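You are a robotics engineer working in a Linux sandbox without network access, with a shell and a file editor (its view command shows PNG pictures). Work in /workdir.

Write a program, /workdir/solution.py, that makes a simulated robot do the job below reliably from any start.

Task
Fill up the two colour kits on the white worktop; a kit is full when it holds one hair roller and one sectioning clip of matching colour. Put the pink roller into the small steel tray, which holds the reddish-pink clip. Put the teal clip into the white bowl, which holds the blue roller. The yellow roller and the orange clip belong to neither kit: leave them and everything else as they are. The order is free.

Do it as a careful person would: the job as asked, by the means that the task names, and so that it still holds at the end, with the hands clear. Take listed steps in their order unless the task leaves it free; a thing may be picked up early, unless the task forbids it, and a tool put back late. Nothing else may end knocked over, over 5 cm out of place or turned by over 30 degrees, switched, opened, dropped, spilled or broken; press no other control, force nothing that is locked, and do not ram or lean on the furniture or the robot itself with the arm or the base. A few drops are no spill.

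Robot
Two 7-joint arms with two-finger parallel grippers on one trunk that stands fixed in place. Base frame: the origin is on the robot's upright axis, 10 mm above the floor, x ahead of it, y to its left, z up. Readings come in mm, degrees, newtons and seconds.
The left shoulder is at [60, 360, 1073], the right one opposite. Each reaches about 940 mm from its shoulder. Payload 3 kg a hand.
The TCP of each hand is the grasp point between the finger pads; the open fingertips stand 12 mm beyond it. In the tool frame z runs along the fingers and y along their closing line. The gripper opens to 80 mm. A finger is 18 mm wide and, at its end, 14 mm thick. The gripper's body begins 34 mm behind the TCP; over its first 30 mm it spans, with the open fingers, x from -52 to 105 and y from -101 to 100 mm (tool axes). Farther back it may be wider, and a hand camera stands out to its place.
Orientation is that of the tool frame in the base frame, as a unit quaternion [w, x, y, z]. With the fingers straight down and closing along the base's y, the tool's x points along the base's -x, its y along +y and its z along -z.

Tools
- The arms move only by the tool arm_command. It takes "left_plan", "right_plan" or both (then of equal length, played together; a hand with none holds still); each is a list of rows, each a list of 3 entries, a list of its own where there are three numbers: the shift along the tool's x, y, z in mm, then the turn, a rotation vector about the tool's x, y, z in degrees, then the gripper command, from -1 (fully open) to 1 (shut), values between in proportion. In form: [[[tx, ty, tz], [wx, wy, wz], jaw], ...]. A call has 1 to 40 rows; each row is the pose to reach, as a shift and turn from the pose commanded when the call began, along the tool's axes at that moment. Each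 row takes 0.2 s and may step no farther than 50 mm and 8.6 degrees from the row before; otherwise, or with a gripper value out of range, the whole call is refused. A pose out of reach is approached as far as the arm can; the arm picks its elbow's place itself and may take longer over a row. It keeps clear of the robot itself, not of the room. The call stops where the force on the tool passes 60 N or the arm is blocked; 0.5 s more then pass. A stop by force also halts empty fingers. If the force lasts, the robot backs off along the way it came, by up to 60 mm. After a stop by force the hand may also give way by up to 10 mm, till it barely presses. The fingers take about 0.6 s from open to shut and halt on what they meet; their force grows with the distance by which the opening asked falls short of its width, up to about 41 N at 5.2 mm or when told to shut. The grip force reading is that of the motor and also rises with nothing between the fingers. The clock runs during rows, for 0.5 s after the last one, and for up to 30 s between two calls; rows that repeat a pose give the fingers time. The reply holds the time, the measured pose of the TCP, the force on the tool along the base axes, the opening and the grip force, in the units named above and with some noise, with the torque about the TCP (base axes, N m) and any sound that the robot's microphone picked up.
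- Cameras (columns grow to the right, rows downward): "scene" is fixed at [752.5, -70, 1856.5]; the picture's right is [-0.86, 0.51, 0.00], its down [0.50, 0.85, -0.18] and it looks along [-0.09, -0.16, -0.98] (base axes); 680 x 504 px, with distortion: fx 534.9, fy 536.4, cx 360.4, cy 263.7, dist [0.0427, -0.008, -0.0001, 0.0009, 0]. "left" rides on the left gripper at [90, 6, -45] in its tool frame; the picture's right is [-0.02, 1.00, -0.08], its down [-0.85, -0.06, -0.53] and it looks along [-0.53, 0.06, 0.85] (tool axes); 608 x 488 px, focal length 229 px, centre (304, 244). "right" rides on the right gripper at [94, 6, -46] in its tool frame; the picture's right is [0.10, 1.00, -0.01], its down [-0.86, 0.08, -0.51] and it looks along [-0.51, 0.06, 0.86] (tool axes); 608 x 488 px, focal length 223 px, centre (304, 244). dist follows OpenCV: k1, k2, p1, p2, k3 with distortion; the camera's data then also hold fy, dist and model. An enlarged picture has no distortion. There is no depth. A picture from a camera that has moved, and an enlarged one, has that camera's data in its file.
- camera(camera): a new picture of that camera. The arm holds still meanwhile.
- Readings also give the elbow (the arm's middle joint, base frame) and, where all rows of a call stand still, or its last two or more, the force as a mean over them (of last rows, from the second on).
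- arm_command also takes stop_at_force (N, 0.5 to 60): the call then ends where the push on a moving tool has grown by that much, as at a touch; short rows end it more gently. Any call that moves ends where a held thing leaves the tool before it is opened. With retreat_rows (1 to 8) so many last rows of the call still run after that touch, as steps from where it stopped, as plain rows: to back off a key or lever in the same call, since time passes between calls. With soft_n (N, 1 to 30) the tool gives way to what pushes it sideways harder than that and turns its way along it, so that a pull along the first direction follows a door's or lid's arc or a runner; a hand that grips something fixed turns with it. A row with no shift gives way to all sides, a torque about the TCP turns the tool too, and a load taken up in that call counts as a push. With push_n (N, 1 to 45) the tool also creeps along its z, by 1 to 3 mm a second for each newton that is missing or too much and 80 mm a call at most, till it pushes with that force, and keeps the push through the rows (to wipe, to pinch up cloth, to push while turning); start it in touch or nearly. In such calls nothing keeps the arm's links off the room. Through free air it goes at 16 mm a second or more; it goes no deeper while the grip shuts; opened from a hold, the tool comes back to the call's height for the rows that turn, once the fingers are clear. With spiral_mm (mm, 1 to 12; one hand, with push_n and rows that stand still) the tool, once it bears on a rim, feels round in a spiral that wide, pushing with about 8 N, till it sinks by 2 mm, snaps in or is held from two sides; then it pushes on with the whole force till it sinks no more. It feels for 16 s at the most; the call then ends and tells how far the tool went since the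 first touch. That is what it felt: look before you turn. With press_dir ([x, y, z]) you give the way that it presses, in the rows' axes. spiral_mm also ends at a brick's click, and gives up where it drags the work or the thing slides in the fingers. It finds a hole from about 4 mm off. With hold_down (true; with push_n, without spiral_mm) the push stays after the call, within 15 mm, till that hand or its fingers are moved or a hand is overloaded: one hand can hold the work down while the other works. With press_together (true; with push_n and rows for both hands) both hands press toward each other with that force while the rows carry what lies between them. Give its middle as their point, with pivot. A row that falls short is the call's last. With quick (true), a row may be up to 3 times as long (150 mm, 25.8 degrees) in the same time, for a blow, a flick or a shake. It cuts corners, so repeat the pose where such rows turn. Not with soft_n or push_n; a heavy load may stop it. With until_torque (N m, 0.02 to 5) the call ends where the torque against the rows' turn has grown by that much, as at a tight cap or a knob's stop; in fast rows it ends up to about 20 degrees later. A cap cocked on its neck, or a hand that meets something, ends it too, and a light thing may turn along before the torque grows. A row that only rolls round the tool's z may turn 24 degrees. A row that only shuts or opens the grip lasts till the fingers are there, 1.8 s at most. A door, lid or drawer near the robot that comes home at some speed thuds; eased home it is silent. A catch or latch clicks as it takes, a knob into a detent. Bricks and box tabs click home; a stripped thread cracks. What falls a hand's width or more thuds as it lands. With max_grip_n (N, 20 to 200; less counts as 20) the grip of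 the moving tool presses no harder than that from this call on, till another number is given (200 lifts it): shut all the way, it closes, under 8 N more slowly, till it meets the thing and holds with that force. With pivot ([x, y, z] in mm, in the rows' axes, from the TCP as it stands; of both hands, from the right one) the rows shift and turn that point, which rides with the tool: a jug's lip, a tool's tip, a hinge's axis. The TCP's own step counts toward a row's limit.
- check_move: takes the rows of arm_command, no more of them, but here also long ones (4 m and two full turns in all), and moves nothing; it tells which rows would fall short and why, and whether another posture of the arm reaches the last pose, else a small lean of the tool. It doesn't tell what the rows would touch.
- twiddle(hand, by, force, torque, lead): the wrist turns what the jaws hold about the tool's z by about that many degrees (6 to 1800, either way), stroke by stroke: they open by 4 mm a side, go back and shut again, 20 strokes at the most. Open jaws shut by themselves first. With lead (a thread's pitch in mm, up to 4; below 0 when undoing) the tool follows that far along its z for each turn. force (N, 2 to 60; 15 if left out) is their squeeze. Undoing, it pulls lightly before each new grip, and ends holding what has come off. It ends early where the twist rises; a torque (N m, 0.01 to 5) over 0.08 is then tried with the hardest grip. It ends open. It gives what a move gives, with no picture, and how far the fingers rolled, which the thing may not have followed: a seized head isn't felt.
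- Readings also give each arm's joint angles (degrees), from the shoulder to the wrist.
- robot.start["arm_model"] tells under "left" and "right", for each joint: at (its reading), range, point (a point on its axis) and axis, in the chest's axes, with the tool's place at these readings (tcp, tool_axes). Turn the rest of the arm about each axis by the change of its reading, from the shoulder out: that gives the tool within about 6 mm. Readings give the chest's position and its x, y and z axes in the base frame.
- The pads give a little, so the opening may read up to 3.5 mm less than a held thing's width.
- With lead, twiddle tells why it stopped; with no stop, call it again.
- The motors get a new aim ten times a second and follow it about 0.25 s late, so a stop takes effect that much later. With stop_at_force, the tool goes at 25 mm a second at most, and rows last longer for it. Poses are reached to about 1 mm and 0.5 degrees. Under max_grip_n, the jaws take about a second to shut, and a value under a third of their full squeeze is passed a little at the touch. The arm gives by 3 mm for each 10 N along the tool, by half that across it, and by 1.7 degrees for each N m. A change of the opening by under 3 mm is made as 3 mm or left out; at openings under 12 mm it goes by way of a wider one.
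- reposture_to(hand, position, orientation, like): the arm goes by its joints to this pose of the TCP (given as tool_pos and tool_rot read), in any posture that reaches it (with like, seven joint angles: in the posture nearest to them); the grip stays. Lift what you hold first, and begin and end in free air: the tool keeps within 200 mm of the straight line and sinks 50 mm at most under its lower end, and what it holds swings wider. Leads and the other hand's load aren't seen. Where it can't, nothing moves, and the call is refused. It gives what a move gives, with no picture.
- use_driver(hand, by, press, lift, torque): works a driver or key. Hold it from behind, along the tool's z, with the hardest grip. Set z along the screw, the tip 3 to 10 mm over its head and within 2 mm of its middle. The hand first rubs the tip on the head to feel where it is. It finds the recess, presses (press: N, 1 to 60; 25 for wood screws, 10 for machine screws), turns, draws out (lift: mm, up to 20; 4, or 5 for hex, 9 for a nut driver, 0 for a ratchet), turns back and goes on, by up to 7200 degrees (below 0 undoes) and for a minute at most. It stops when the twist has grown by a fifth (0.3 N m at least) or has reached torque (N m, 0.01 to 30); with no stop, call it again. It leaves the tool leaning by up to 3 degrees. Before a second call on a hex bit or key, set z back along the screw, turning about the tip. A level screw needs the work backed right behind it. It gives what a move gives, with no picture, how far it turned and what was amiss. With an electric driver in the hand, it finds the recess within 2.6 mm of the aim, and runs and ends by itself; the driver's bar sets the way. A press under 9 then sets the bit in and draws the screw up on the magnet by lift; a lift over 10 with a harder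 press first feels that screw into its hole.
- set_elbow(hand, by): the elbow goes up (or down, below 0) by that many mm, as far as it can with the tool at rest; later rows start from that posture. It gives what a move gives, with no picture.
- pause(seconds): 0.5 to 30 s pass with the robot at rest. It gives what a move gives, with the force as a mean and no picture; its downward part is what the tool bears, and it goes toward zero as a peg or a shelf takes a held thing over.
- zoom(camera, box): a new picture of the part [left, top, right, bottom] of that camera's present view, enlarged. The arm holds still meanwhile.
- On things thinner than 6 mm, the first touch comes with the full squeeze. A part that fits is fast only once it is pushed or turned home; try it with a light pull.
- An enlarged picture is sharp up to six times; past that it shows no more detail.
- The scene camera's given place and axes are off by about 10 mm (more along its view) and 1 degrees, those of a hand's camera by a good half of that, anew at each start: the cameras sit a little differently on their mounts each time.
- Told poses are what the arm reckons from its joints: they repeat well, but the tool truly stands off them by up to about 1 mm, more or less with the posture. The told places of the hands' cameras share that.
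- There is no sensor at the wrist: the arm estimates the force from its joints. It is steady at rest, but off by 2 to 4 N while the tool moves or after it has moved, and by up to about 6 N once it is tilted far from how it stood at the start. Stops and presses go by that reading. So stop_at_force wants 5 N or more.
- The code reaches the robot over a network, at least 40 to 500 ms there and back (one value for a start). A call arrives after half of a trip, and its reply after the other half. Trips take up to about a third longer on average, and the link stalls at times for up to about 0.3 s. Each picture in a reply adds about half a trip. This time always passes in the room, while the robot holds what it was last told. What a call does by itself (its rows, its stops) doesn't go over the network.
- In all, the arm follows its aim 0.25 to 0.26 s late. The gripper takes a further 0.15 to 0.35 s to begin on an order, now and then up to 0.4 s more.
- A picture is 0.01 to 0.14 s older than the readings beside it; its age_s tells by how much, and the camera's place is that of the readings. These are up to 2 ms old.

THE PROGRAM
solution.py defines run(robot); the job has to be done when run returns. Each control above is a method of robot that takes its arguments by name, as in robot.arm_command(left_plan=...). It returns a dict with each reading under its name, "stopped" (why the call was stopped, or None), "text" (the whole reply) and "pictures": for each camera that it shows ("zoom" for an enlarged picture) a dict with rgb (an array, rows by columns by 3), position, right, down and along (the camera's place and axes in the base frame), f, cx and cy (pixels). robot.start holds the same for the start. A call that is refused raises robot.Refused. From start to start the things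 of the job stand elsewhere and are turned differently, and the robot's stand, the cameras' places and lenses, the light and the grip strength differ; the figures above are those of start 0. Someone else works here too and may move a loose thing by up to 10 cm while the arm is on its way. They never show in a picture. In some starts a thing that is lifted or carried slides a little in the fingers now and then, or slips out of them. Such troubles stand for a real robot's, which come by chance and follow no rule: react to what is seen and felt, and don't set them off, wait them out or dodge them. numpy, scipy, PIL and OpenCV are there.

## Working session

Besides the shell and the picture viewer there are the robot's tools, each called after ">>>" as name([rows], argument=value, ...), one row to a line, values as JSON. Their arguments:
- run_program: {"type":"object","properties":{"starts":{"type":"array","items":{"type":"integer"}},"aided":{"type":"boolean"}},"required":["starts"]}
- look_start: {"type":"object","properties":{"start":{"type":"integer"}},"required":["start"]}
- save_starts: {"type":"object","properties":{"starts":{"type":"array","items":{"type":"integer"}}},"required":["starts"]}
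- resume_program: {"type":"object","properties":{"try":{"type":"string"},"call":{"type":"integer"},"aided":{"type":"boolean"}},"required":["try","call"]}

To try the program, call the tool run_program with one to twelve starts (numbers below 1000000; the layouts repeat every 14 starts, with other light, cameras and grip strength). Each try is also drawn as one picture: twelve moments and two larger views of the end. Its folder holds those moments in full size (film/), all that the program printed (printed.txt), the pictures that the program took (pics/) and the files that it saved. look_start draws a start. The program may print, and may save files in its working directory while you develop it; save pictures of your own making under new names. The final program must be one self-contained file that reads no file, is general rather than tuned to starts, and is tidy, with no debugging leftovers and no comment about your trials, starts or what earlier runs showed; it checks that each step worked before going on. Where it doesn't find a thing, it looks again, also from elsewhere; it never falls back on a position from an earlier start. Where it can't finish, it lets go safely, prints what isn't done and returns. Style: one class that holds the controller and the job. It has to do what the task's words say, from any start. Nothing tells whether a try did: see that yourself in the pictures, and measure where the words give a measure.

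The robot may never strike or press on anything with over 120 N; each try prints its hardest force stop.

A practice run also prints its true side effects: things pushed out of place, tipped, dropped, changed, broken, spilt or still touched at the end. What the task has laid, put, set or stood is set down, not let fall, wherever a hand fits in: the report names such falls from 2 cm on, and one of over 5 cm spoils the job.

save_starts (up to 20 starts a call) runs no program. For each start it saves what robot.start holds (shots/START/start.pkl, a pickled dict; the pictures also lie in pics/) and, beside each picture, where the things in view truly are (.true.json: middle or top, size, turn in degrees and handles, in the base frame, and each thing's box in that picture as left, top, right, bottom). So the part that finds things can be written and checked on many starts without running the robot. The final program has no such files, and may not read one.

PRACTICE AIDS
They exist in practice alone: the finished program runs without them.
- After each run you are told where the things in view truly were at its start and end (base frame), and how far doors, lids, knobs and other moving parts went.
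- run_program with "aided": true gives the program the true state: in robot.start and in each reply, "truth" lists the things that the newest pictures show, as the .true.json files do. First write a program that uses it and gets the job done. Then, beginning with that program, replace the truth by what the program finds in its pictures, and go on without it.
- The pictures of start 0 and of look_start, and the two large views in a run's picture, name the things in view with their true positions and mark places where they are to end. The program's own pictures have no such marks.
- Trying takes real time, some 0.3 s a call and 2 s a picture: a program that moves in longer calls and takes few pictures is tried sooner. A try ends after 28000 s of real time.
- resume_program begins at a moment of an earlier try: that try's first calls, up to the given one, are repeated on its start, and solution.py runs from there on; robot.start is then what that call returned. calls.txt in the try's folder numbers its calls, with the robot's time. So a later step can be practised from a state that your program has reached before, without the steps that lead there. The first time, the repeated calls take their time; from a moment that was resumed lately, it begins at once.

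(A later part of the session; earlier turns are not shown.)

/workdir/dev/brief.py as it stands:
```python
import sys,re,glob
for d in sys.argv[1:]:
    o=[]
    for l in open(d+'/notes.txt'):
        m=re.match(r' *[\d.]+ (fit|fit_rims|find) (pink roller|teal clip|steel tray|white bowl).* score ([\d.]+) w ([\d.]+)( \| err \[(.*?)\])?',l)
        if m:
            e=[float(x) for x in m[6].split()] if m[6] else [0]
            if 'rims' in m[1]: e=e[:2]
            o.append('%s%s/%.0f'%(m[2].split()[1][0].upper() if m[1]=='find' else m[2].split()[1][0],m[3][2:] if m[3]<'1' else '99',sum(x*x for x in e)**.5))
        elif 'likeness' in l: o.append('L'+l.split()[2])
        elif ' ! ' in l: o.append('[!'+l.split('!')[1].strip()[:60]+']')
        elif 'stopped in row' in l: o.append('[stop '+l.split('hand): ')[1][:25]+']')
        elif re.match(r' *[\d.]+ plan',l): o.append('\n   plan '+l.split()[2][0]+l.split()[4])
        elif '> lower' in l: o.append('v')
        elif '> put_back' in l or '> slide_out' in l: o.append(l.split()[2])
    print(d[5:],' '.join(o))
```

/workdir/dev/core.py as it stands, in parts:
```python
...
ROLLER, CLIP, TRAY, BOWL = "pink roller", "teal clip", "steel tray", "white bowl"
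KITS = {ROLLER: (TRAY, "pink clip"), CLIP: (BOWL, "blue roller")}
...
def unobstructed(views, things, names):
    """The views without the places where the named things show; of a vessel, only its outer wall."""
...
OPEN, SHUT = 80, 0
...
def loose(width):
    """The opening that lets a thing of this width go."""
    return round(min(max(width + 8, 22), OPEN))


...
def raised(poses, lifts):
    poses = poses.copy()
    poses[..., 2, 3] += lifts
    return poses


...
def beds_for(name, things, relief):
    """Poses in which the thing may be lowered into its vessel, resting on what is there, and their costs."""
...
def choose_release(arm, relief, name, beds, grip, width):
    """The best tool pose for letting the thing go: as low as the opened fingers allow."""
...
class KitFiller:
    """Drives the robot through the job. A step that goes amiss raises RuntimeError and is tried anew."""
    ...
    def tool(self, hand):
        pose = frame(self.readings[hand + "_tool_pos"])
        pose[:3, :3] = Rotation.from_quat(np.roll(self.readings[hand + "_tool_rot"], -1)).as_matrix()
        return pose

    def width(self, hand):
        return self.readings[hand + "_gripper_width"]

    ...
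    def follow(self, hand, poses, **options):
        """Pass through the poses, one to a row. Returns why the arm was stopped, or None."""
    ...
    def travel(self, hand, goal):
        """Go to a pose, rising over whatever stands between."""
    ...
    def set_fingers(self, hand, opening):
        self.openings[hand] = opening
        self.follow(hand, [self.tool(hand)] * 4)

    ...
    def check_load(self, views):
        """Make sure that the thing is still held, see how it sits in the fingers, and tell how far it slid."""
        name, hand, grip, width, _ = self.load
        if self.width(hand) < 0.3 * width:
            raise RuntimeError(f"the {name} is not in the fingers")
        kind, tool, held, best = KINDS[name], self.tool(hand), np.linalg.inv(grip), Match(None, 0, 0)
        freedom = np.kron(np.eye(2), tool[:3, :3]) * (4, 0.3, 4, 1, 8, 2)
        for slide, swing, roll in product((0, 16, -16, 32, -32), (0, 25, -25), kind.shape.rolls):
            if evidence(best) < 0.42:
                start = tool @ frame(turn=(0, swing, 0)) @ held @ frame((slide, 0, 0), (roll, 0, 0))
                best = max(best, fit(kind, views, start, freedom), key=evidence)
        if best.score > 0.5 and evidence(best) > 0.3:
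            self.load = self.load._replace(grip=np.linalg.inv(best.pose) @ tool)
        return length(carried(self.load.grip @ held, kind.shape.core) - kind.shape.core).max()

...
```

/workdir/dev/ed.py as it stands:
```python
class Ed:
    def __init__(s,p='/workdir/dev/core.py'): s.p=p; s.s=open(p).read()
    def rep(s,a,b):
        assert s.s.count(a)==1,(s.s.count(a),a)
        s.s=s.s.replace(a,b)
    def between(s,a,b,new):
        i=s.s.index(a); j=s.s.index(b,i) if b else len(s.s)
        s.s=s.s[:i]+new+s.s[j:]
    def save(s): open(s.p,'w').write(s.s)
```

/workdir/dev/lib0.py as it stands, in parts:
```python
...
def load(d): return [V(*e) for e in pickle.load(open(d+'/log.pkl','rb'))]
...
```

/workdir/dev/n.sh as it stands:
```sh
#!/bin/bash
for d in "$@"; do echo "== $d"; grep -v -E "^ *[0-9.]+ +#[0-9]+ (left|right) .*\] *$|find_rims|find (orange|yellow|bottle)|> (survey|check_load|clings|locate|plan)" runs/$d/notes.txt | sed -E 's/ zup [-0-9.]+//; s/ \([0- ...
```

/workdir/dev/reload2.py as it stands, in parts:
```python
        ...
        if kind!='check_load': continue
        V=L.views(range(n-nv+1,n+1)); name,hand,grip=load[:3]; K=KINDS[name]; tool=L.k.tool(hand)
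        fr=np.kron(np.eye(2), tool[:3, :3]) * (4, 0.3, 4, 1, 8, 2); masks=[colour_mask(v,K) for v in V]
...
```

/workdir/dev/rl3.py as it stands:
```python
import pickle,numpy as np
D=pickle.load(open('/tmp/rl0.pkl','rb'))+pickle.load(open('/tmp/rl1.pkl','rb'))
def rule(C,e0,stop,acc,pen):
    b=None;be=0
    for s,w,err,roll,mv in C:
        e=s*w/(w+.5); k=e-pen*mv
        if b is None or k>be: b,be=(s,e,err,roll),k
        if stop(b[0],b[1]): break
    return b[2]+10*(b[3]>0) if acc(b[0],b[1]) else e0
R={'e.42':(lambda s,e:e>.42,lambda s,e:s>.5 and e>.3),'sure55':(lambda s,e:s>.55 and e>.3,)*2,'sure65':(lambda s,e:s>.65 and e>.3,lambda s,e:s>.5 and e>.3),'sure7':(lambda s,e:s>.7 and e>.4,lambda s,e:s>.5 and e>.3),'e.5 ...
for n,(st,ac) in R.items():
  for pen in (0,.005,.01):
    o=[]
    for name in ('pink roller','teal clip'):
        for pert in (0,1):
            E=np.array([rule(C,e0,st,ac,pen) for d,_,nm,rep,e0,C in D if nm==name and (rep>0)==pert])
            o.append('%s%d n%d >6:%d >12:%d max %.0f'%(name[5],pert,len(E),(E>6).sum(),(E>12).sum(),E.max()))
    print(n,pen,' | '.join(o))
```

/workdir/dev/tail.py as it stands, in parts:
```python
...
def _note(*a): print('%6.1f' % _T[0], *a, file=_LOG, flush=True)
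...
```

View /workdir/dev/pm.png

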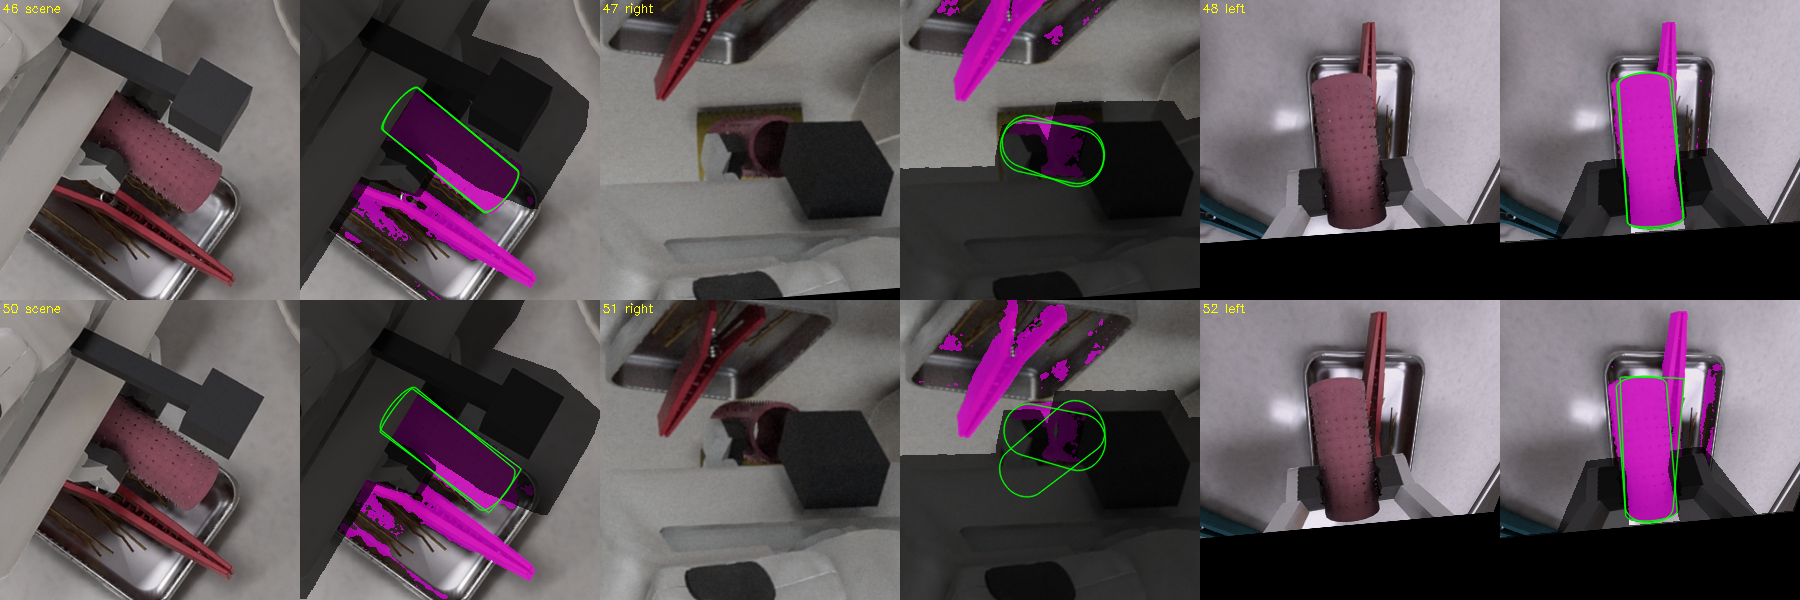

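```bash
cd /workdir && sed -i "s/V=L.views(range(n-nv+1,n+1)); name,hand/V=unobstructed(L.views(range(n-nv+1,n+1)),th,['pink clip']); name,hand/" dev/reload2.py && (OMP_NUM_THREADS=1 python3 dev/reload2.py 0 runs/017_* & OMP_NUM_THREADS=1 python3 dev/reload2.py 1 runs/018_* runs/013_*; wait); python3 dev/rl3.py; python3 - <<'E'
import pickle,numpy as np
np.set_printoptions(precision=2,linewidth=200)
D=pickle.load(open('/tmp/rl0.pkl','rb'))+pickle.load(open('/tmp/rl1.pkl','rb'))
for name in ('pink roller','teal clip'):
    A=np.array([[*C[0][:2],e0] for d,_,nm,rep,e0,C in D if nm==name and rep==0]); print(np.sort(A[:,0])[:8],np.sort(A[:,1])[:8],np.sort(A[:,0]*A[:,1]/(A[:,1]+.5))[:8],np.sort(A[:,2])[-8:])
E
```

```text
e.42 0 r0 n50 >6:0 >12:0 max 1 | r1 n100 >6:1 >12:0 max 8 | c0 n49 >6:0 >12:0 max 0 | c1 n98 >6:2 >12:0 max 6
e.42 0.005 r0 n50 >6:0 >12:0 max 1 | r1 n100 >6:2 >12:1 max 16 | c0 n49 >6:0 >12:0 max 0 | c1 n98 >6:2 >12:0 max 6
e.42 0.01 r0 n50 >6:0 >12:0 max 1 | r1 n100 >6:2 >12:1 max 16 | c0 n49 >6:0 >12:0 max 0 | c1 n98 >6:2 >12:0 max 6
sure55 0 r0 n50 >6:0 >12:0 max 0 | r1 n100 >6:3 >12:1 max 15 | c0 n49 >6:0 >12:0 max 0 | c1 n98 >6:4 >12:0 max 12
sure55 0.005 r0 n50 >6:0 >12:0 max 0 | r1 n100 >6:3 >12:1 max 15 | c0 n49 >6:0 >12:0 max 0 | c1 n98 >6:4 >12:0 max 12
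sure55 0.01 r0 n50 >6:0 >12:0 max 0 | r1 n100 >6:3 >12:1 max 15 | c0 n49 >6:0 >12:0 max 0 | c1 n98 >6:4 >12:0 max 12
sure65 0 r0 n50 >6:0 >12:0 max 0 | r1 n100 >6:2 >12:0 max 9 | c0 n49 >6:0 >12:0 max 0 | c1 n98 >6:2 >12:0 max 6
sure65 0.005 r0 n50 >6:0 >12:0 max 0 | r1 n100 >6:2 >12:0 max 9 | c0 n49 >6:0 >12:0 max 0 | c1 n98 >6:2 >12:0 max 6
sure65 0.01 r0 n50 >6:0 >12:0 max 0 | r1 n100 >6:2 >12:0 max 9 | c0 n49 >6:0 >12:0 max 0 | c1 n98 >6:2 >12:0 max 6
sure7 0 r0 n50 >6:0 >12:0 max 1 | r1 n100 >6:1 >12:0 max 8 | c0 n49 >6:0 >12:0 max 1 | c1 n98 >6:2 >12:0 max 6
sure7 0.005 r0 n50 >6:0 >12:0 max 1 | r1 n100 >6:2 >12:1 max 16 | c0 n49 >6:0 >12:0 max 1 | c1 n98 >6:2 >12:0 max 6
sure7 0.01 r0 n50 >6:0 >12:0 max 1 | r1 n100 >6:2 >12:1 max 16 | c0 n49 >6:0 >12:0 max 0 | c1 n98 >6:2 >12:0 max 6
e.55 0 r0 n50 >6:0 >12:0 max 3 | r1 n100 >6:1 >12:0 max 8 | c0 n49 >6:0 >12:0 max 5 | c1 n98 >6:2 >12:0 max 6
e.55 0.005 r0 n50 >6:0 >12:0 max 2 | r1 n100 >6:2 >12:1 max 16 | c0 n49 >6:0 >12:0 max 5 | c1 n98 >6:2 >12:0 max 8
e.55 0.01 r0 n50 >6:0 >12:0 max 2 | r1 n100 >6:2 >12:1 max 16 | c0 n49 >6:0 >12:0 max 5 | c1 n98 >6:3 >12:0 max 8
all 0 r0 n50 >6:1 >12:1 max 13 | r1 n100 >6:2 >12:1 max 13 | c0 n49 >6:0 >12:0 max 5 | c1 n98 >6:2 >12:0 max 6
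all 0.005 r0 n50 >6:0 >12:0 max 2 | r1 n100 >6:3 >12:2 max 16 | c0 n49 >6:0 >12:0 max 5 | c1 n98 >6:3 >12:1 max 16
all 0.01 r0 n50 >6:0 >12:0 max 2 | r1 n100 >6:4 >12:2 max 16 | c0 n49 >6:0 >12:0 max 5 | c1 n98 >6:4 >12:1 max 16
[0.66 0.68 0.71 0.77 0.79 0.79 0.79 0.81] [0.46 0.46 0.64 0.69 0.7  0.71 0.72 0.73] [0.32 0.4  0.42 0.44 0.47 0.48 0.49 0.49] [3.94 4.16 4.23 4.26 4.59 4.91 6.4  6.5 ]
[0.55 0.69 0.73 0.74 0.77 0.8  0.8  0.81] [0.68 0.72 0.73 0.74 0.77 0.92 0.92 0.95] [0.37 0.45 0.48 0.49 0.5  0.51 0.52 0.52] [2.39 2.83 2.98 3.01 3.2  3.24 3.71 3.78]
```

```bash
cd /workdir && grep -c "KITS\[ROLLER\]\[1:\]" dev/core.py; python3 - <<'E'
import sys; sys.path.insert(0,'dev')
from ed import Ed
if 'KITS[ROLLER][1:]' not in open('dev/core.py').read():
    e=Ed()
    e.rep('''        freedom = np.kron(np.eye(2), tool[:3, :3])''','''        views = unobstructed(views, self.things, KITS[ROLLER][1:])
        freedom = np.kron(np.eye(2), tool[:3, :3])''')
    e.save()
E
sed -n '/def check_load/,/def clings/p' dev/core.py
cat > dev/x_drop.py <<'E'


_put0 = KitFiller.put; _dropped = set(); _rng = np.random.default_rng()
def _put1(s, name, hand):
    if name in _dropped: return _put0(s, name, hand)
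    _dropped.add(name)
    goal = raised(choose_release(s.arms[hand], s.relief, name, beds_for(name, s.things, s.relief), s.load.grip, s.width(hand)).pose, 40)
    way = []; s.follow = lambda h, poses, **o: way.extend(poses)
    with suppress(RuntimeError): s.travel(hand, goal)
    del s.follow
    k = int(_rng.uniform(*SHARE) * len(way)); _note('! dropping', name, k, len(way))
    s.follow(hand, way[:k + 1]); s.set_fingers(hand, loose(s.width(hand)) + 6); s.set_fingers(hand, SHUT)
    raise RuntimeError('test drop')
KitFiller.put = _put1
E
(cat dev/core.py dev/tail.py dev/x_drop.py; echo "SHARE=(0.35,0.9)") > solution.py
```

```text
0
    def check_load(self, views):
        """Make sure that the thing is still held, see how it sits in the fingers, and tell how far it slid."""
        name, hand, grip, width, _ = self.load
        if self.width(hand) < 0.3 * width:
            raise RuntimeError(f"the {name} is not in the fingers")
        kind, tool, held, best = KINDS[name], self.tool(hand), np.linalg.inv(grip), Match(None, 0, 0)
        views = unobstructed(views, self.things, KITS[ROLLER][1:])
        freedom = np.kron(np.eye(2), tool[:3, :3]) * (4, 0.3, 4, 1, 8, 2)
        for slide, swing, roll in product((0, 16, -16, 32, -32), (0, 25, -25), kind.shape.rolls):
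            if evidence(best) < 0.42:
                start = tool @ frame(turn=(0, swing, 0)) @ held @ frame((slide, 0, 0), (roll, 0, 0))
                best = max(best, fit(kind, views, start, freedom), key=evidence)
        if best.score > 0.5 and evidence(best) > 0.3:
            self.load = self.load._replace(grip=np.linalg.inv(best.pose) @ tool)
        return length(carried(self.load.grip @ held, kind.shape.core) - kind.shape.core).max()

    def clings(self, before):
```

>>> run_program(starts=[28,32,34,38,26,27], aided=true)

```text
start 28: the program ran to its end; ended at 443 s after 237 calls; force stops 0; side effects: none; picture: runs/027_start28/film.png
truly, at the start (base frame, mm): small hair roller middle [776.0, -294.0, 932.0], turned -165.0 degrees; pin tray middle [772.0, -179.0, 910.0], turned 158.0 degrees; sectioning clip middle [646.0, -206.0, 907.0], turned -119.0 degrees; tint bowl middle [810.0, -32.0, 930.0], turned -168.0 degrees; sectioning clip middle [635.0, -301.0, 907.0], turned 177.0 degrees; orange clip jaw middle [634.0, -289.0, 907.0], turned to -0.0 degrees (shut 0.0, open 32.0); tint bowl middle [716.0, 102.0, 930.0], turned 177.0 degrees; teal clip jaw middle [636.0, -201.0, 907.0], turned to -0.0 degrees (shut 0.0, open 32.0); lid middle [891.0, 92.0, 1053.0], turned -150.0 degrees
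truly, at the end (base frame, mm): small hair roller middle [789.0, -164.0, 919.0], turned 155.0 degrees; pin tray middle [772.0, -179.0, 910.0], turned 158.0 degrees; sectioning clip middle [815.0, -30.0, 938.0], turned -103.0 degrees; tint bowl middle [810.0, -32.0, 930.0], turned -168.0 degrees; sectioning clip middle [635.0, -301.0, 907.0], turned 177.0 degrees; orange clip jaw middle [634.0, -289.0, 907.0], turned to -0.0 degrees (shut 0.0, open 32.0)
truly, parts that move: orange clip jaw turns from 0 (shut) to 32 (open) degrees: -0 at the start, -0 to -0 on the way, -0 at the end; teal clip jaw turns from 0 (shut) to 32 (open) degrees: -0 at the start, -0 to -0 on the way, -0 at the end; pink clip jaw turns from 0 (shut) to 32 (open) degrees: -0 at the start, -0 to -0 on the way, -0 at the end; kitchen scale tare button slides from 0 (shut) to 2 (open) mm: -0 at the start, -0 to -0 on the way, -0 at the end
Looking again: test drop.
Looking again: test drop.

start 32: the program ran to its end; ended at 671 s after 321 calls; force stops 0; side effects: none; picture: runs/027_start32/film.png
truly, at the start (base frame, mm): small hair roller middle [768.0, -106.0, 946.0], turned -177.0 degrees; pin tray middle [799.0, -8.0, 924.0], turned -169.0 degrees; sectioning clip middle [557.0, 266.0, 921.0], turned -147.0 degrees; tint bowl middle [812.0, 124.0, 945.0], turned -180.0 degrees; lid middle [833.0, 380.0, 1067.0], turned -110.0 degrees; tint bowl middle [704.0, 280.0, 945.0], turned -179.0 degrees; teal clip jaw middle [550.0, 275.0, 921.0], turned to -0.0 degrees (shut 0.0, open 32.0); developer bottle middle [833.0, 380.0, 993.0], turned -110.0 degrees; tint brush middle [667.0, 402.0, 917.0], turned -174.0 degrees; sectioning clip middle [654.0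, -128.0, 921.0], turned -179.0 degrees; orange clip jaw middle [652.0, -117.0, 921.0], turned to -0.0 degrees (shut 0.0, open 32.0); medium hair roller middle [812.0, 124.0, 936.0], turned -180.0 degrees; kitchen scale tare button middle [711.0, 514.0, 934.0], slid to -0.0 (shut 0.0, open 2.0); measuring jug middle [972.0, 291.0, 987.0], turned -38.0 degrees; hair grip middle [797.0, -35.0, 919.0], turned -169.0 degrees; hair grip middle [787.0, 16.0, 919.0], turned -174.0 degrees
truly, at the end (base frame, mm): small hair roller middle [802.0, 15.0, 932.0], turned -169.0 degrees; pin tray middle [799.0, -8.0, 924.0], turned -169.0 degrees; sectioning clip middle [815.0, 125.0, 966.0], turned 105.0 degrees; tint bowl middle [813.0, 127.0, 945.0], turned -180.0 degrees; tint brush middle [667.0, 402.0, 917.0], turned -174.0 degrees; tint bowl middle [704.0, 280.0, 945.0], turned -179.0 degrees
truly, parts that move: teal clip jaw turns from 0 (shut) to 32 (open) degrees: -0 at the start, -0 to -0 on the way, -0 at the end; orange clip jaw turns from 0 (shut) to 32 (open) degrees: -0 at the start, -0 to -0 on the way, -0 at the end; kitchen scale tare button slides from 0 (shut) to 2 (open) mm: -0 at the start, -0 to -0 on the way, -0 at the end; pink clip jaw turns from 0 (shut) to 32 (open) degrees: -0 at the start, -0 to -0 on the way, -0 at the end
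Looking again: test drop.
Looking again: test drop.
Looking again: the teal clip is not seen where it was.

start 34: the program ran to its end; ended at 385 s after 238 calls; force stops 0; side effects: none; picture: runs/027_start34/film.png
truly, at the start (base frame, mm): small hair roller middle [633.0, -261.0, 941.0], turned -123.0 degrees; pin tray middle [746.0, -90.0, 919.0], turned 178.0 degrees; sectioning clip middle [603.0, -33.0, 916.0], turned -78.0 degrees; tint bowl middle [715.0, 53.0, 940.0], turned -168.0 degrees; lid middle [765.0, 295.0, 1062.0], turned -111.0 degrees; tint bowl middle [641.0, 190.0, 940.0], turned -179.0 degrees; developer bottle middle [765.0, 295.0, 988.0], turned -111.0 degrees; tint brush middle [590.0, 389.0, 912.0], turned 170.0 degrees; medium hair roller middle [715.0, 53.0, 931.0], turned -168.0 degrees; kitchen scale tare button middle [634.0, 461.0, 928.0], slid to -0.0 (shut 0.0, open 2.0); sectioning clip middle [589.0, -217.0, 916.0], turned -179.0 degrees; teal clip jaw middle [592.0, -37.0, 916.0], turned to -0.0 degrees (shut 0.0, open 32.0); orange clip jaw middle [587.0, -206.0, 916.0], turned to -0.0 degrees (shut 0.0, open 32.0); measuring jug middle [930.0, 109.0, 982.0], turned 40.0 degrees; kitchen scale middle [720.0, 517.0, 918.0], turned -90.0 degrees; hair grip middle [741.0, -64.0, 914.0], turned 173.0 degrees
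truly, at the end (base frame, mm): small hair roller middle [753.0, -69.0, 928.0], turned -1.0 degrees; pin tray middle [746.0, -90.0, 919.0], turned 178.0 degrees; sectioning clip middle [708.0, 54.0, 955.0], turned -90.0 degrees; tint bowl middle [715.0, 53.0, 940.0], turned -168.0 degrees; kitchen scale tare button middle [634.0, 461.0, 928.0], slid to -0.0 (shut 0.0, open 2.0); tint brush middle [590.0, 389.0, 912.0], turned 170.0 degrees; sectioning clip middle [589.0, -217.0, 916.0], turned -179.0 degrees; orange clip jaw middle [587.0, -206.0, 916.0], turned to -0.0 degrees (shut 0.0, open 32.0); lid middle [765.0, 295.0, 1062.0], turned -111.0 degrees; tint bowl middle [641.0, 190.0, 940.0], turned -179.0 degrees; kitchen scale middle [720.0, 517.0, 918.0], turned -90.0 degrees; developer bottle middle [765.0, 295.0, 988.0], turned -111.0 degrees
truly, parts that move: kitchen scale tare button slides from 0 (shut) to 2 (open) mm: -0 at the start, -0 to -0 on the way, -0 at the end; teal clip jaw turns from 0 (shut) to 32 (open) degrees: -0 at the start, -0 to -0 on the way, -0 at the end; orange clip jaw turns from 0 (shut) to 32 (open) degrees: -0 at the start, -0 to -0 on the way, -0 at the end; pink clip jaw turns from 0 (shut) to 32 (open) degrees: -0 at the start, -0 to -0 on the way, -0 at the end
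Looking again: test drop.
Looking again: test drop.

start 38: the program ran to its end; ended at 661 s after 356 calls; force stops 0; side effects: none; picture: runs/027_start38/film.png
truly, at the start (base frame, mm): small hair roller middle [574.0, -350.0, 933.0], turned -58.0 degrees; pin tray middle [850.0, -193.0, 929.0], turned 172.0 degrees; sectioning clip middle [582.0, -246.0, 926.0], turned 111.0 degrees; tint bowl middle [844.0, -49.0, 949.0], turned 174.0 degrees; tint bowl middle [767.0, 116.0, 949.0], turned 177.0 degrees; lid middle [899.0, 91.0, 1072.0], turned -132.0 degrees; teal clip jaw middle [592.0, -240.0, 926.0], turned to -0.0 degrees (shut 0.0, open 32.0); medium hair roller middle [844.0, -49.0, 940.0], turned 174.0 degrees; developer bottle middle [899.0, 91.0, 998.0], turned -132.0 degrees
truly, at the end (base frame, mm): small hair roller middle [859.0, -171.0, 938.0], turned -8.0 degrees; pin tray middle [850.0, -193.0, 929.0], turned 173.0 degrees; sectioning clip middle [840.0, -47.0, 964.0], turned 60.0 degrees; tint bowl middle [844.0, -49.0, 949.0], turned 174.0 degrees; kitchen scale tare button middle [678.0, 383.0, 938.0], slid to -0.0 (shut 0.0, open 2.0); sectioning clip middle [686.0, -287.0, 926.0], turned 178.0 degrees; orange clip jaw middle [686.0, -276.0, 926.0], turned to -0.0 degrees (shut 0.0, open 32.0); kitchen scale middle [756.0, 449.0, 928.0], turned -83.0 degrees
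truly, parts that move: teal clip jaw turns from 0 (shut) to 32 (open) degrees: -0 at the start, -0 to -0 on the way, -0 at the end; orange clip jaw turns from 0 (shut) to 32 (open) degrees: -0 at the start, -0 to -0 on the way, -0 at the end; kitchen scale tare button slides from 0 (shut) to 2 (open) mm: -0 at the start, -0 to -0 on the way, -0 at the end; pink clip jaw turns from 0 (shut) to 32 (open) degrees: -0 at the start, -0 to -0 on the way, -0 at the end
Looking again: test drop.
Looking again: test drop.
Looking again: the fingers did not close on the teal clip.
Looking again: the teal clip is not seen where it was.

start 26: the program ran to its end; ended at 500 s after 276 calls; force stops 0; side effects: none; picture: runs/027_start26/film.png
truly, at the start (base frame, mm): small hair roller middle [571.0, -51.0, 946.0], turned 153.0 degrees; pin tray middle [846.0, -68.0, 924.0], turned 177.0 degrees; sectioning clip middle [614.0, 295.0, 921.0], turned -7.0 degrees; tint bowl middle [841.0, 92.0, 945.0], turned 171.0 degrees; teal clip jaw middle [614.0, 284.0, 921.0], turned to -0.0 degrees (shut 0.0, open 32.0); sectioning clip middle [706.0, -162.0, 921.0], turned -177.0 degrees; orange clip jaw middle [704.0, -151.0, 921.0], turned to -0.0 degrees (shut 0.0, open 32.0); tint bowl middle [745.0, 247.0, 945.0], turned -177.0 degrees; lid middle [896.0, 314.0, 1067.0], turned -146.0 degrees; kitchen scale tare button middle [744.0, 493.0, 934.0], slid to -0.0 (shut 0.0, open 2.0); tint brush middle [747.0, 379.0, 917.0], turned -164.0 degrees; developer bottle middle [896.0, 314.0, 993.0], turned -146.0 degrees
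truly, at the end (base frame, mm): small hair roller middle [855.0, -48.0, 933.0], turned 173.0 degrees; pin tray middle [846.0, -68.0, 924.0], turned 177.0 degrees; sectioning clip middle [848.0, 87.0, 960.0], turned 45.0 degrees; tint bowl middle [841.0, 92.0, 945.0], turned 171.0 degrees
truly, parts that move: teal clip jaw turns from 0 (shut) to 32 (open) degrees: -0 at the start, -0 to -0 on the way, -0 at the end; orange clip jaw turns from 0 (shut) to 32 (open) degrees: -0 at the start, -0 to -0 on the way, -0 at the end; kitchen scale tare button slides from 0 (shut) to 2 (open) mm: -0 at the start, -0 to -0 on the way, -0 at the end; pink clip jaw turns from 0 (shut) to 32 (open) degrees: -0 at the start, -0 to -0 on the way, -0 at the end; left back bar cupboard door turns from 0 (shut) to 94 (open) degrees: 0 at the start, 0 to 0 on the way, 0 at the end
Looking again: test drop.
Looking again: the teal clip is not seen where it was.
Looking again: test drop.

start 27: the program ran to its end; ended at 545 s after 315 calls; force stops 0; side effects: none; picture: runs/027_start27/film.png
truly, at the start (base frame, mm): small hair roller middle [682.0, -296.0, 920.0], turned 68.0 degrees; pin tray middle [779.0, -128.0, 915.0], turned 166.0 degrees; sectioning clip middle [649.0, -72.0, 911.0], turned 175.0 degrees; tint bowl middle [807.0, 8.0, 935.0], turned 162.0 degrees; sectioning clip middle [642.0, -236.0, 911.0], turned 179.0 degrees; orange clip jaw middle [641.0, -225.0, 911.0], turned to -0.0 degrees (shut 0.0, open 32.0); tint bowl middle [708.0, 169.0, 935.0], turned 179.0 degrees; teal clip jaw middle [649.0, -60.0, 911.0], turned to -0.0 degrees (shut 0.0, open 32.0); lid middle [861.0, 174.0, 1057.0], turned -105.0 degrees
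truly, at the end (base frame, mm): small hair roller middle [779.0, -108.0, 922.0], turned 163.0 degrees; pin tray middle [779.0, -128.0, 915.0], turned 166.0 degrees; sectioning clip middle [809.0, -3.0, 949.0], turned -151.0 degrees; tint bowl middle [807.0, 7.0, 935.0], turned 162.0 degrees; sectioning clip middle [642.0, -236.0, 911.0], turned 179.0 degrees; orange clip jaw middle [641.0, -225.0, 911.0], turned to -0.0 degrees (shut 0.0, open 32.0); kitchen scale middle [743.0, 506.0, 914.0], turned -110.0 degrees
truly, parts that move: orange clip jaw turns from 0 (shut) to 32 (open) degrees: -0 at the start, -0 to -0 on the way, -0 at the end; teal clip jaw turns from 0 (shut) to 32 (open) degrees: -0 at the start, -0 to -0 on the way, -0 at the end; kitchen scale tare button slides from 0 (shut) to 2 (open) mm: -0 at the start, -0 to -0 on the way, -0 at the end; pink clip jaw turns from 0 (shut) to 32 (open) degrees: -0 at the start, -0 to -0 on the way, -0 at the end
Looking again: test drop.
Looking again: the teal clip is not seen where it was.
Looking again: test drop.
Looking again: the teal clip is not seen where it was.
```

```bash
cd /workdir && cp dev/core.py solution.py; python3 dev/brief.py runs/027_*; bash dev/n.sh 027_start32 027_start38 | grep -E "==|teal|plan|!|lower|stopped" | cut -c1-150
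```

```text
027_start26 R88/2 C81/2 
   plan r0.4 r84/2 r68/2 v r88/1 [!dropping pink roller 7 16] R93/2 C82/2 
   plan l0.2 c01/46 [!locate the teal clip is not seen where it was] R93/2 C81/3 
   plan r0.2 r82/4 r91/1 v r77/2 r89/2 t47/1 r84/2 v L0.18 L0.04 R71/1 C82/3 
   plan l0.4 c91/3 c92/2 v c88/2 [!dropping teal clip 19 37] R72/3 C51/15 
   plan l0.3 c39/14 c81/14 v c85/13 c82/12 b57/3 c76/13 v L0.46 L0.06 R70/1 C74/12
027_start27 R90/2 C74/2 
   plan r0.3 r74/2 r91/6 v r96/3 [!dropping pink roller 6 15] R94/1 C74/2 
   plan r0.2 c84/1 c00/85 [!locate the teal clip is not seen where it was] R96/1 C74/2 
   plan r0.4 r75/2 r72/2 v r99/1 r94/1 t45/1 r98/1 v L0.09 L0.03 R83/4 C74/2 
   plan r3.1 c83/1 c76/2 v c83/2 [!dropping teal clip 3 10] R82/3 C63/3 
   plan l10.2 c62/2 c15/7 [!locate the teal clip is not seen where it was] R78/4 C63/3 
   plan l10.2 c62/2 c20/3 v c89/1 c89/2 b65/3 c89/4 v L0.37 L-0.20 R78/4 C79/2
027_start28 R89/1 C79/0 
   plan r0.6 r82/1 r64/1 v r93/2 [!dropping pink roller 8 13] R82/1 C80/0 
   plan r0.4 c88/1 c79/1 v c84/1 [!dropping teal clip 6 14] R87/0 C89/10 
   plan r0.3 r97/1 r94/1 v r81/1 r89/1 t54/1 r81/0 v L-0.05 L-0.13 R73/4 C90/10 
   plan r2.1 c93/9 c95/9 v c91/9 c90/9 b47/2 c94/8 v L0.00 L0.00 R68/2 C85/10
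027_start32 R85/1 C89/1 
   plan r0.4 r74/1 r78/0 v r99/1 [!dropping pink roller 13 17] R94/2 C87/1 
   plan l0.0 c92/0 c88/0 v c89/1 [!dropping teal clip 12 23] R94/2 C91/9 
   plan r4.5 r94/2 r99/2 v r89/1 r83/1 t40/0 r72/1 v L0.01 L0.10 R67/3 C90/8 slide_out c72/9 c21/8 [!locate the teal clip is not seen where it was] [!slide_out the teal clip is not seen where it was] R62/6 C90/8 slide_out c72/9 c18/9 v R65/5 C93/8 
   plan l0.8 c96/9 c98/9 v c95/9 c94/9 b57/2 c93/8 v L-0.05 L-0.05 R61/7 C92/9
027_start34 R82/1 C78/2 
   plan r0.6 r80/1 r62/1 v r92/1 [!dropping pink roller 5 14] R90/2 C79/2 
   plan r3.7 c93/1 c92/1 v c88/1 [!dropping teal clip 4 10] R90/2 C81/12 
   plan r0.1 r88/1 r88/1 v r98/1 r99/1 t56/1 r92/1 v L0.23 L0.23 R69/2 C81/12 
   plan l0.7 c93/13 c94/13 v c87/13 c91/12 b59/3 c91/13 v L0.24 L0.24 R70/3 C85/12
027_start38 R97/1 C85/1 
   plan r0.1 r75/2 r66/2 v r72/2 [!dropping pink roller 10 15] R96/1 C81/2 
   plan r0.6 c94/1 c98/2 v c85/1 [!dropping teal clip 8 21] R94/1 C85/0 
   plan r0.2 r79/2 r61/2 v r84/1 r98/1 t53/1 r90/1 v L0.10 L0.02 R78/2 C86/1 
   plan r13.0 c93/1 c94/2 v R78/1 C71/1 slide_out c20/2 [!locate the teal clip is not seen where it was] [!slide_out the teal clip is not seen where it was] R79/0 C71/1 slide_out c20/2 c00/1 v R80/1 C87/1 
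   plan r1.3 c92/1 c89/2 v c88/2 c90/1 b41/1 c88/1 v L0.00 L0.00 R77/1 C88/1
== 027_start32
 55.2 find teal clip [553.6 270.9 921.7] yaw -147.2 pitch 0.0 score 0.89 w 9.7 | err [-0.2 0.1 0.7] true yaw -147.0 tilt 1
 55.2 plan right cost 0.4 [ 768. -110.9 965.1 30. 1.6 -86.9] 40
 85.6 > lower right [ 767.6 -109.9 965.1 29.7 4.1 -82.1]
 94.2 ! dropping pink roller 13 17
 161.0 find teal clip [553.6 270.8 921.8] yaw -147.1 pitch -0.1 score 0.87 w 9.7 | err [-0.2 -0.1 0.8] true yaw -147.0 tilt 1
 161.0 plan left cost 0.0 [547.7 267. 928.1 -0. -0. 32.9] 26
 175.7 fit teal clip [553.8 270.8 921.1] yaw -147.1 pitch -0.0 score 0.92 w 2.0 | err [-0. -0.1 0.1] true yaw -147.0 tilt 1
 182.7 fit teal clip [554.3 271. 921.1] yaw -147.3 pitch -0.0 score 0.88 w 1.0 | err [0.4 0.2 0.1] true yaw -147.0 tilt 1
 182.7 > lower left [547.9 267. 928.1 -0. -0. 32.9]
 191.3 fit teal clip [552.9 270.1 955.8] yaw -147.3 pitch 6.5 score 0.89 w 1.4 | err [-0. 0.2 0.8] true yaw -148.0 tilt 6
 191.3 ! dropping teal clip 12 23
 260.2 find teal clip [692.2 191.7 922.7] yaw 149.1 pitch 5.8 score 0.91 w 12.2 | err [-3.8 -4.3 -6.3] true yaw 149.0 tilt 90
 260.2 plan right cost 4.5 [742.6 40.4 934.2 25.6 -3. -81.8] 40
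 285.4 > lower right [744. 40.3 934.2 25.6 -3.2 -82.3]
 309.4 > lower right [786.4 9.5 956.4 7.2 -13.2 189.3]
 381.0 find teal clip [692.3 191.6 922.7] yaw 149.1 pitch 5.8 score 0.90 w 12.1 | err [-3.6 -4.4 -6.3] true yaw 149.0 tilt 90
 381.0 > slide_out teal clip
 398.0 fit teal clip [691.9 191.2 922.8] yaw 149.2 pitch 5.7 score 0.72 w 2.0 | err [-4. -4.8 -6.2] true yaw 149.0 tilt 90
 405.6 fit teal clip [692. 191.9 922.8] yaw 148.8 pitch 5.7 score 0.21 w 0.8 | err [-4. -4.1 -6.2] true yaw 149.0 tilt 90
 405.6 ! locate the teal clip is not seen where it was
 405.6 ! slide_out the teal clip is not seen where it was
 465.7 find teal clip [692.4 191.6 922.8] yaw 149.1 pitch 5.8 score 0.90 w 12.2 | err [-3.6 -4.4 -6.2] true yaw 149.0 tilt 90
 465.7 > slide_out teal clip
 482.5 fit teal clip [692.2 191.3 922.8] yaw 149.1 pitch 5.7 score 0.72 w 2.0 | err [-3.8 -4.7 -6.2] true yaw 149.0 tilt 90
 490.3 fit teal clip [692.3 191.3 922.8] yaw 148.4 pitch 5.7 score 0.18 w 0.8 | err [-3.7 -4.7 -6.2] true yaw 149.0 tilt 90
 490.3 > lower left [700.8 194.9 948.2 19.9 -20.1 -90.3]
 560.6 find teal clip [666.4 99.5 923. ] yaw 149.2 pitch 5.6 score 0.93 w 14.1 | err [-3.6 -4.4 -6. ] true yaw 149.0 tilt 90
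 560.6 plan left cost 0.8 [660.7 102. 931.8 2. -6.2 -31.3] 26
 576.9 fit teal clip [666.1 99.1 922.8] yaw 149.0 pitch 5.7 score 0.96 w 2.0 | err [-3.9 -4.8 -6.2] true yaw 149.0 tilt 90
 583.8 fit teal clip [666. 99.3 922.8] yaw 149.2 pitch 5.7 score 0.98 w 1.0 | err [-4. -4.7 -6.2] true yaw 149.0 tilt 90
 583.8 > lower left [660.5 101.7 931.8 2. -6.2 -31.7]
 592.5 fit teal clip [665.5 98.7 962.3] yaw 148.4 pitch 5.8 score 0.95 w 1.2 | err [-3.5 -4.3 -6.7] true yaw 149.0 tilt 88
 592.5 > put teal clip left
 597.4 fit teal clip [ 814.8 126.8 1001.8] yaw 105.6 pitch 0.4 score 0.94 w 1.2 | err [-4.8 -0.7 -7.2] true yaw 105.0 tilt 89
 600.9 fit teal clip [813.6 126.3 988.3] yaw 105.3 pitch 0.3 score 0.93 w 1.2 | err [-5. -1.2 -6.7] true yaw 105.0 tilt 89
 600.9 > lower left [812.1 132.6 973.5 -9.7 -5.2 -75.5]
 670.6 find teal clip [814.4 124.6 959.9] yaw 104.2 pitch 0.5 score 0.92 w 7.4 | err [-6.2 -1.9 -6.1] true yaw 105.0 tilt 90
== 027_start38
 47.0 find teal clip [ 586.8 -242.6 926. ] yaw 111.2 pitch 0.5 score 0.85 w 9.9 | err [-0.6 1.3 -0. ] true yaw 111.0 tilt 1
 47.0 plan right cost 0.1 [ 583.9 -366.8 936. 4.9 1.6 -58.1] 40
 75.5 > lower right [ 584.1 -366. 936. 4.8 1.8 -55.4]
 82.9 ! dropping pink roller 10 15
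 144.8 find teal clip [ 587. -242.4 926.7] yaw 111.1 pitch 0.9 score 0.81 w 9.9 | err [-0.4 1.5 0.7] true yaw 111.0 tilt 1
 144.8 plan right cost 0.6 [ 584.5 -235.9 933.2 -9.3 -3.6 -68.9] 26
 158.8 fit teal clip [ 587.5 -243.1 924.8] yaw 111.2 pitch 0.0 score 0.94 w 2.0 | err [ 0.1 0.8 -1.2] true yaw 111.0 tilt 1
 166.0 fit teal clip [ 587.5 -243. 924.8] yaw 111.2 pitch 0.0 score 0.98 w 1.0 | err [ 0. 0.9 -1.2] true yaw 111.0 tilt 1
 166.0 > lower right [ 585. -236.5 933.2 -9.3 -3.6 -68.8]
 173.8 fit teal clip [ 587.3 -243.3 965.6] yaw 111.3 pitch -0.5 score 0.85 w 1.0 | err [ 0.8 0.6 -0.4] true yaw 111.0 tilt 1
 173.8 ! dropping teal clip 8 21
 230.1 find teal clip [744.8 -36.8 925.6] yaw 90.1 pitch -0.3 score 0.85 w 15.0 | err [-0. 0.2 -0.4] true yaw 90.0 tilt 1
 230.1 plan right cost 0.2 [ 661.4 -225.3 936. -2.6 9.7 20.3] 40
 250.8 > lower right [ 662.7 -226.6 936. -2.5 9.7 19.5]
 264.1 > lower right [ 869.5 -173.2 965.6 2.2 -21.9 -2.9]
 320.9 find teal clip [744.9 -36.5 925.1] yaw 90.1 pitch -0.0 score 0.86 w 15.0 | err [ 0.1 0.5 -0.9] true yaw 90.0 tilt 1
 320.9 plan right cost 13.0 [744.1 -68.5 937.7 29.1 -27.9 233.9] 47
 340.7 fit teal clip [744.6 -36.3 924.8] yaw 90.4 pitch -0.0 score 0.93 w 2.3 | err [-0.2 0.7 -1.2] true yaw 90.0 tilt 1
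 346.2 fit teal clip [744.6 -35.8 924.8] yaw 90.4 pitch -0.0 score 0.94 w 1.0 | err [-0.2 1.2 -1.2] true yaw 90.0 tilt 1
 346.2 > lower right [744. -68.3 937.7 29.2 -27.7 234.2]
 407.6 find teal clip [780. -23.2 925.2] yaw 53.2 pitch -0.1 score 0.71 w 13.0 | err [ 0.4 0.3 -0.8] true yaw 53.0 tilt 1
 407.6 > slide_out teal clip
 426.3 fit teal clip [778.4 -22.4 924.8] yaw 55.1 pitch -0.0 score 0.20 w 1.8 | err [-1.3 1. -1.2] true yaw 53.0 tilt 1
 426.3 ! locate the teal clip is not seen where it was
 426.3 ! slide_out the teal clip is not seen where it was
 479.0 find teal clip [780.2 -23.3 925.2] yaw 53.3 pitch 0.1 score 0.71 w 13.0 | err [ 0.6 0.2 -0.8] true yaw 53.0 tilt 1
 479.0 > slide_out teal clip
 497.8 fit teal clip [778.4 -22.7 924.8] yaw 54.9 pitch 0.0 score 0.20 w 1.8 | err [-1.2 0.8 -1.2] true yaw 53.0 tilt 1
 505.7 fit teal clip [780.2 -23.3 924.8] yaw 53.3 pitch 0.0 score 0.00 w 0.9 | err [ 0.6 0.2 -1.2] true yaw 53.0 tilt 1
 505.7 > lower right [755.9 -60.4 945.7 5.2 -19.3 195. ]
 570.2 find teal clip [708. -95.4 925. ] yaw 53.4 pitch -0.4 score 0.87 w 15.0 | err [ 0.4 0.1 -1. ] true yaw 53.0 tilt 1
 570.2 plan right cost 1.3 [ 698.5 -108.3 934.2 16.1 -11.9 53.4] 26
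 584.8 fit teal clip [707.6 -95.7 924.8] yaw 53.5 pitch -0.0 score 0.92 w 2.3 | err [ 0. -0.2 -1.2] true yaw 53.0 tilt 1
 592.0 fit teal clip [708.6 -95. 924.8] yaw 53.3 pitch -0.0 score 0.89 w 1.0 | err [ 1. 0.5 -1.2] true yaw 53.0 tilt 1
 592.0 > lower right [ 698.1 -108.5 934.2 16.1 -11.9 53.5]
 600.3 fit teal clip [707.6 -96. 964.5] yaw 53.5 pitch -0.3 score 0.88 w 1.3 | err [-0. -0.5 -1.5] true yaw 53.0 tilt 0
 600.3 > put teal clip right
 603.7 fit teal clip [ 844.7 -46.8 1005.3] yaw 60.4 pitch -0.9 score 0.90 w 1.0 | err [ 0.7 -0. -0.7] true yaw 61.0 tilt 5
 606.0 fit teal clip [844.7 -49. 990.3] yaw 60.4 pitch -0.0 score 0.88 w 1.0 | err [ 0.7 -0.1 -0.7] true yaw 60.0 tilt 5
 606.0 > lower right [834.4 -65. 975.6 16.2 -14.7 60.2]
 660.6 find teal clip [845.4 -50.3 964.4] yaw 60.3 pitch -0.4 score 0.88 w 7.2 | err [ 0.4 -0.4 0.4] true yaw 60.0 tilt 1
```

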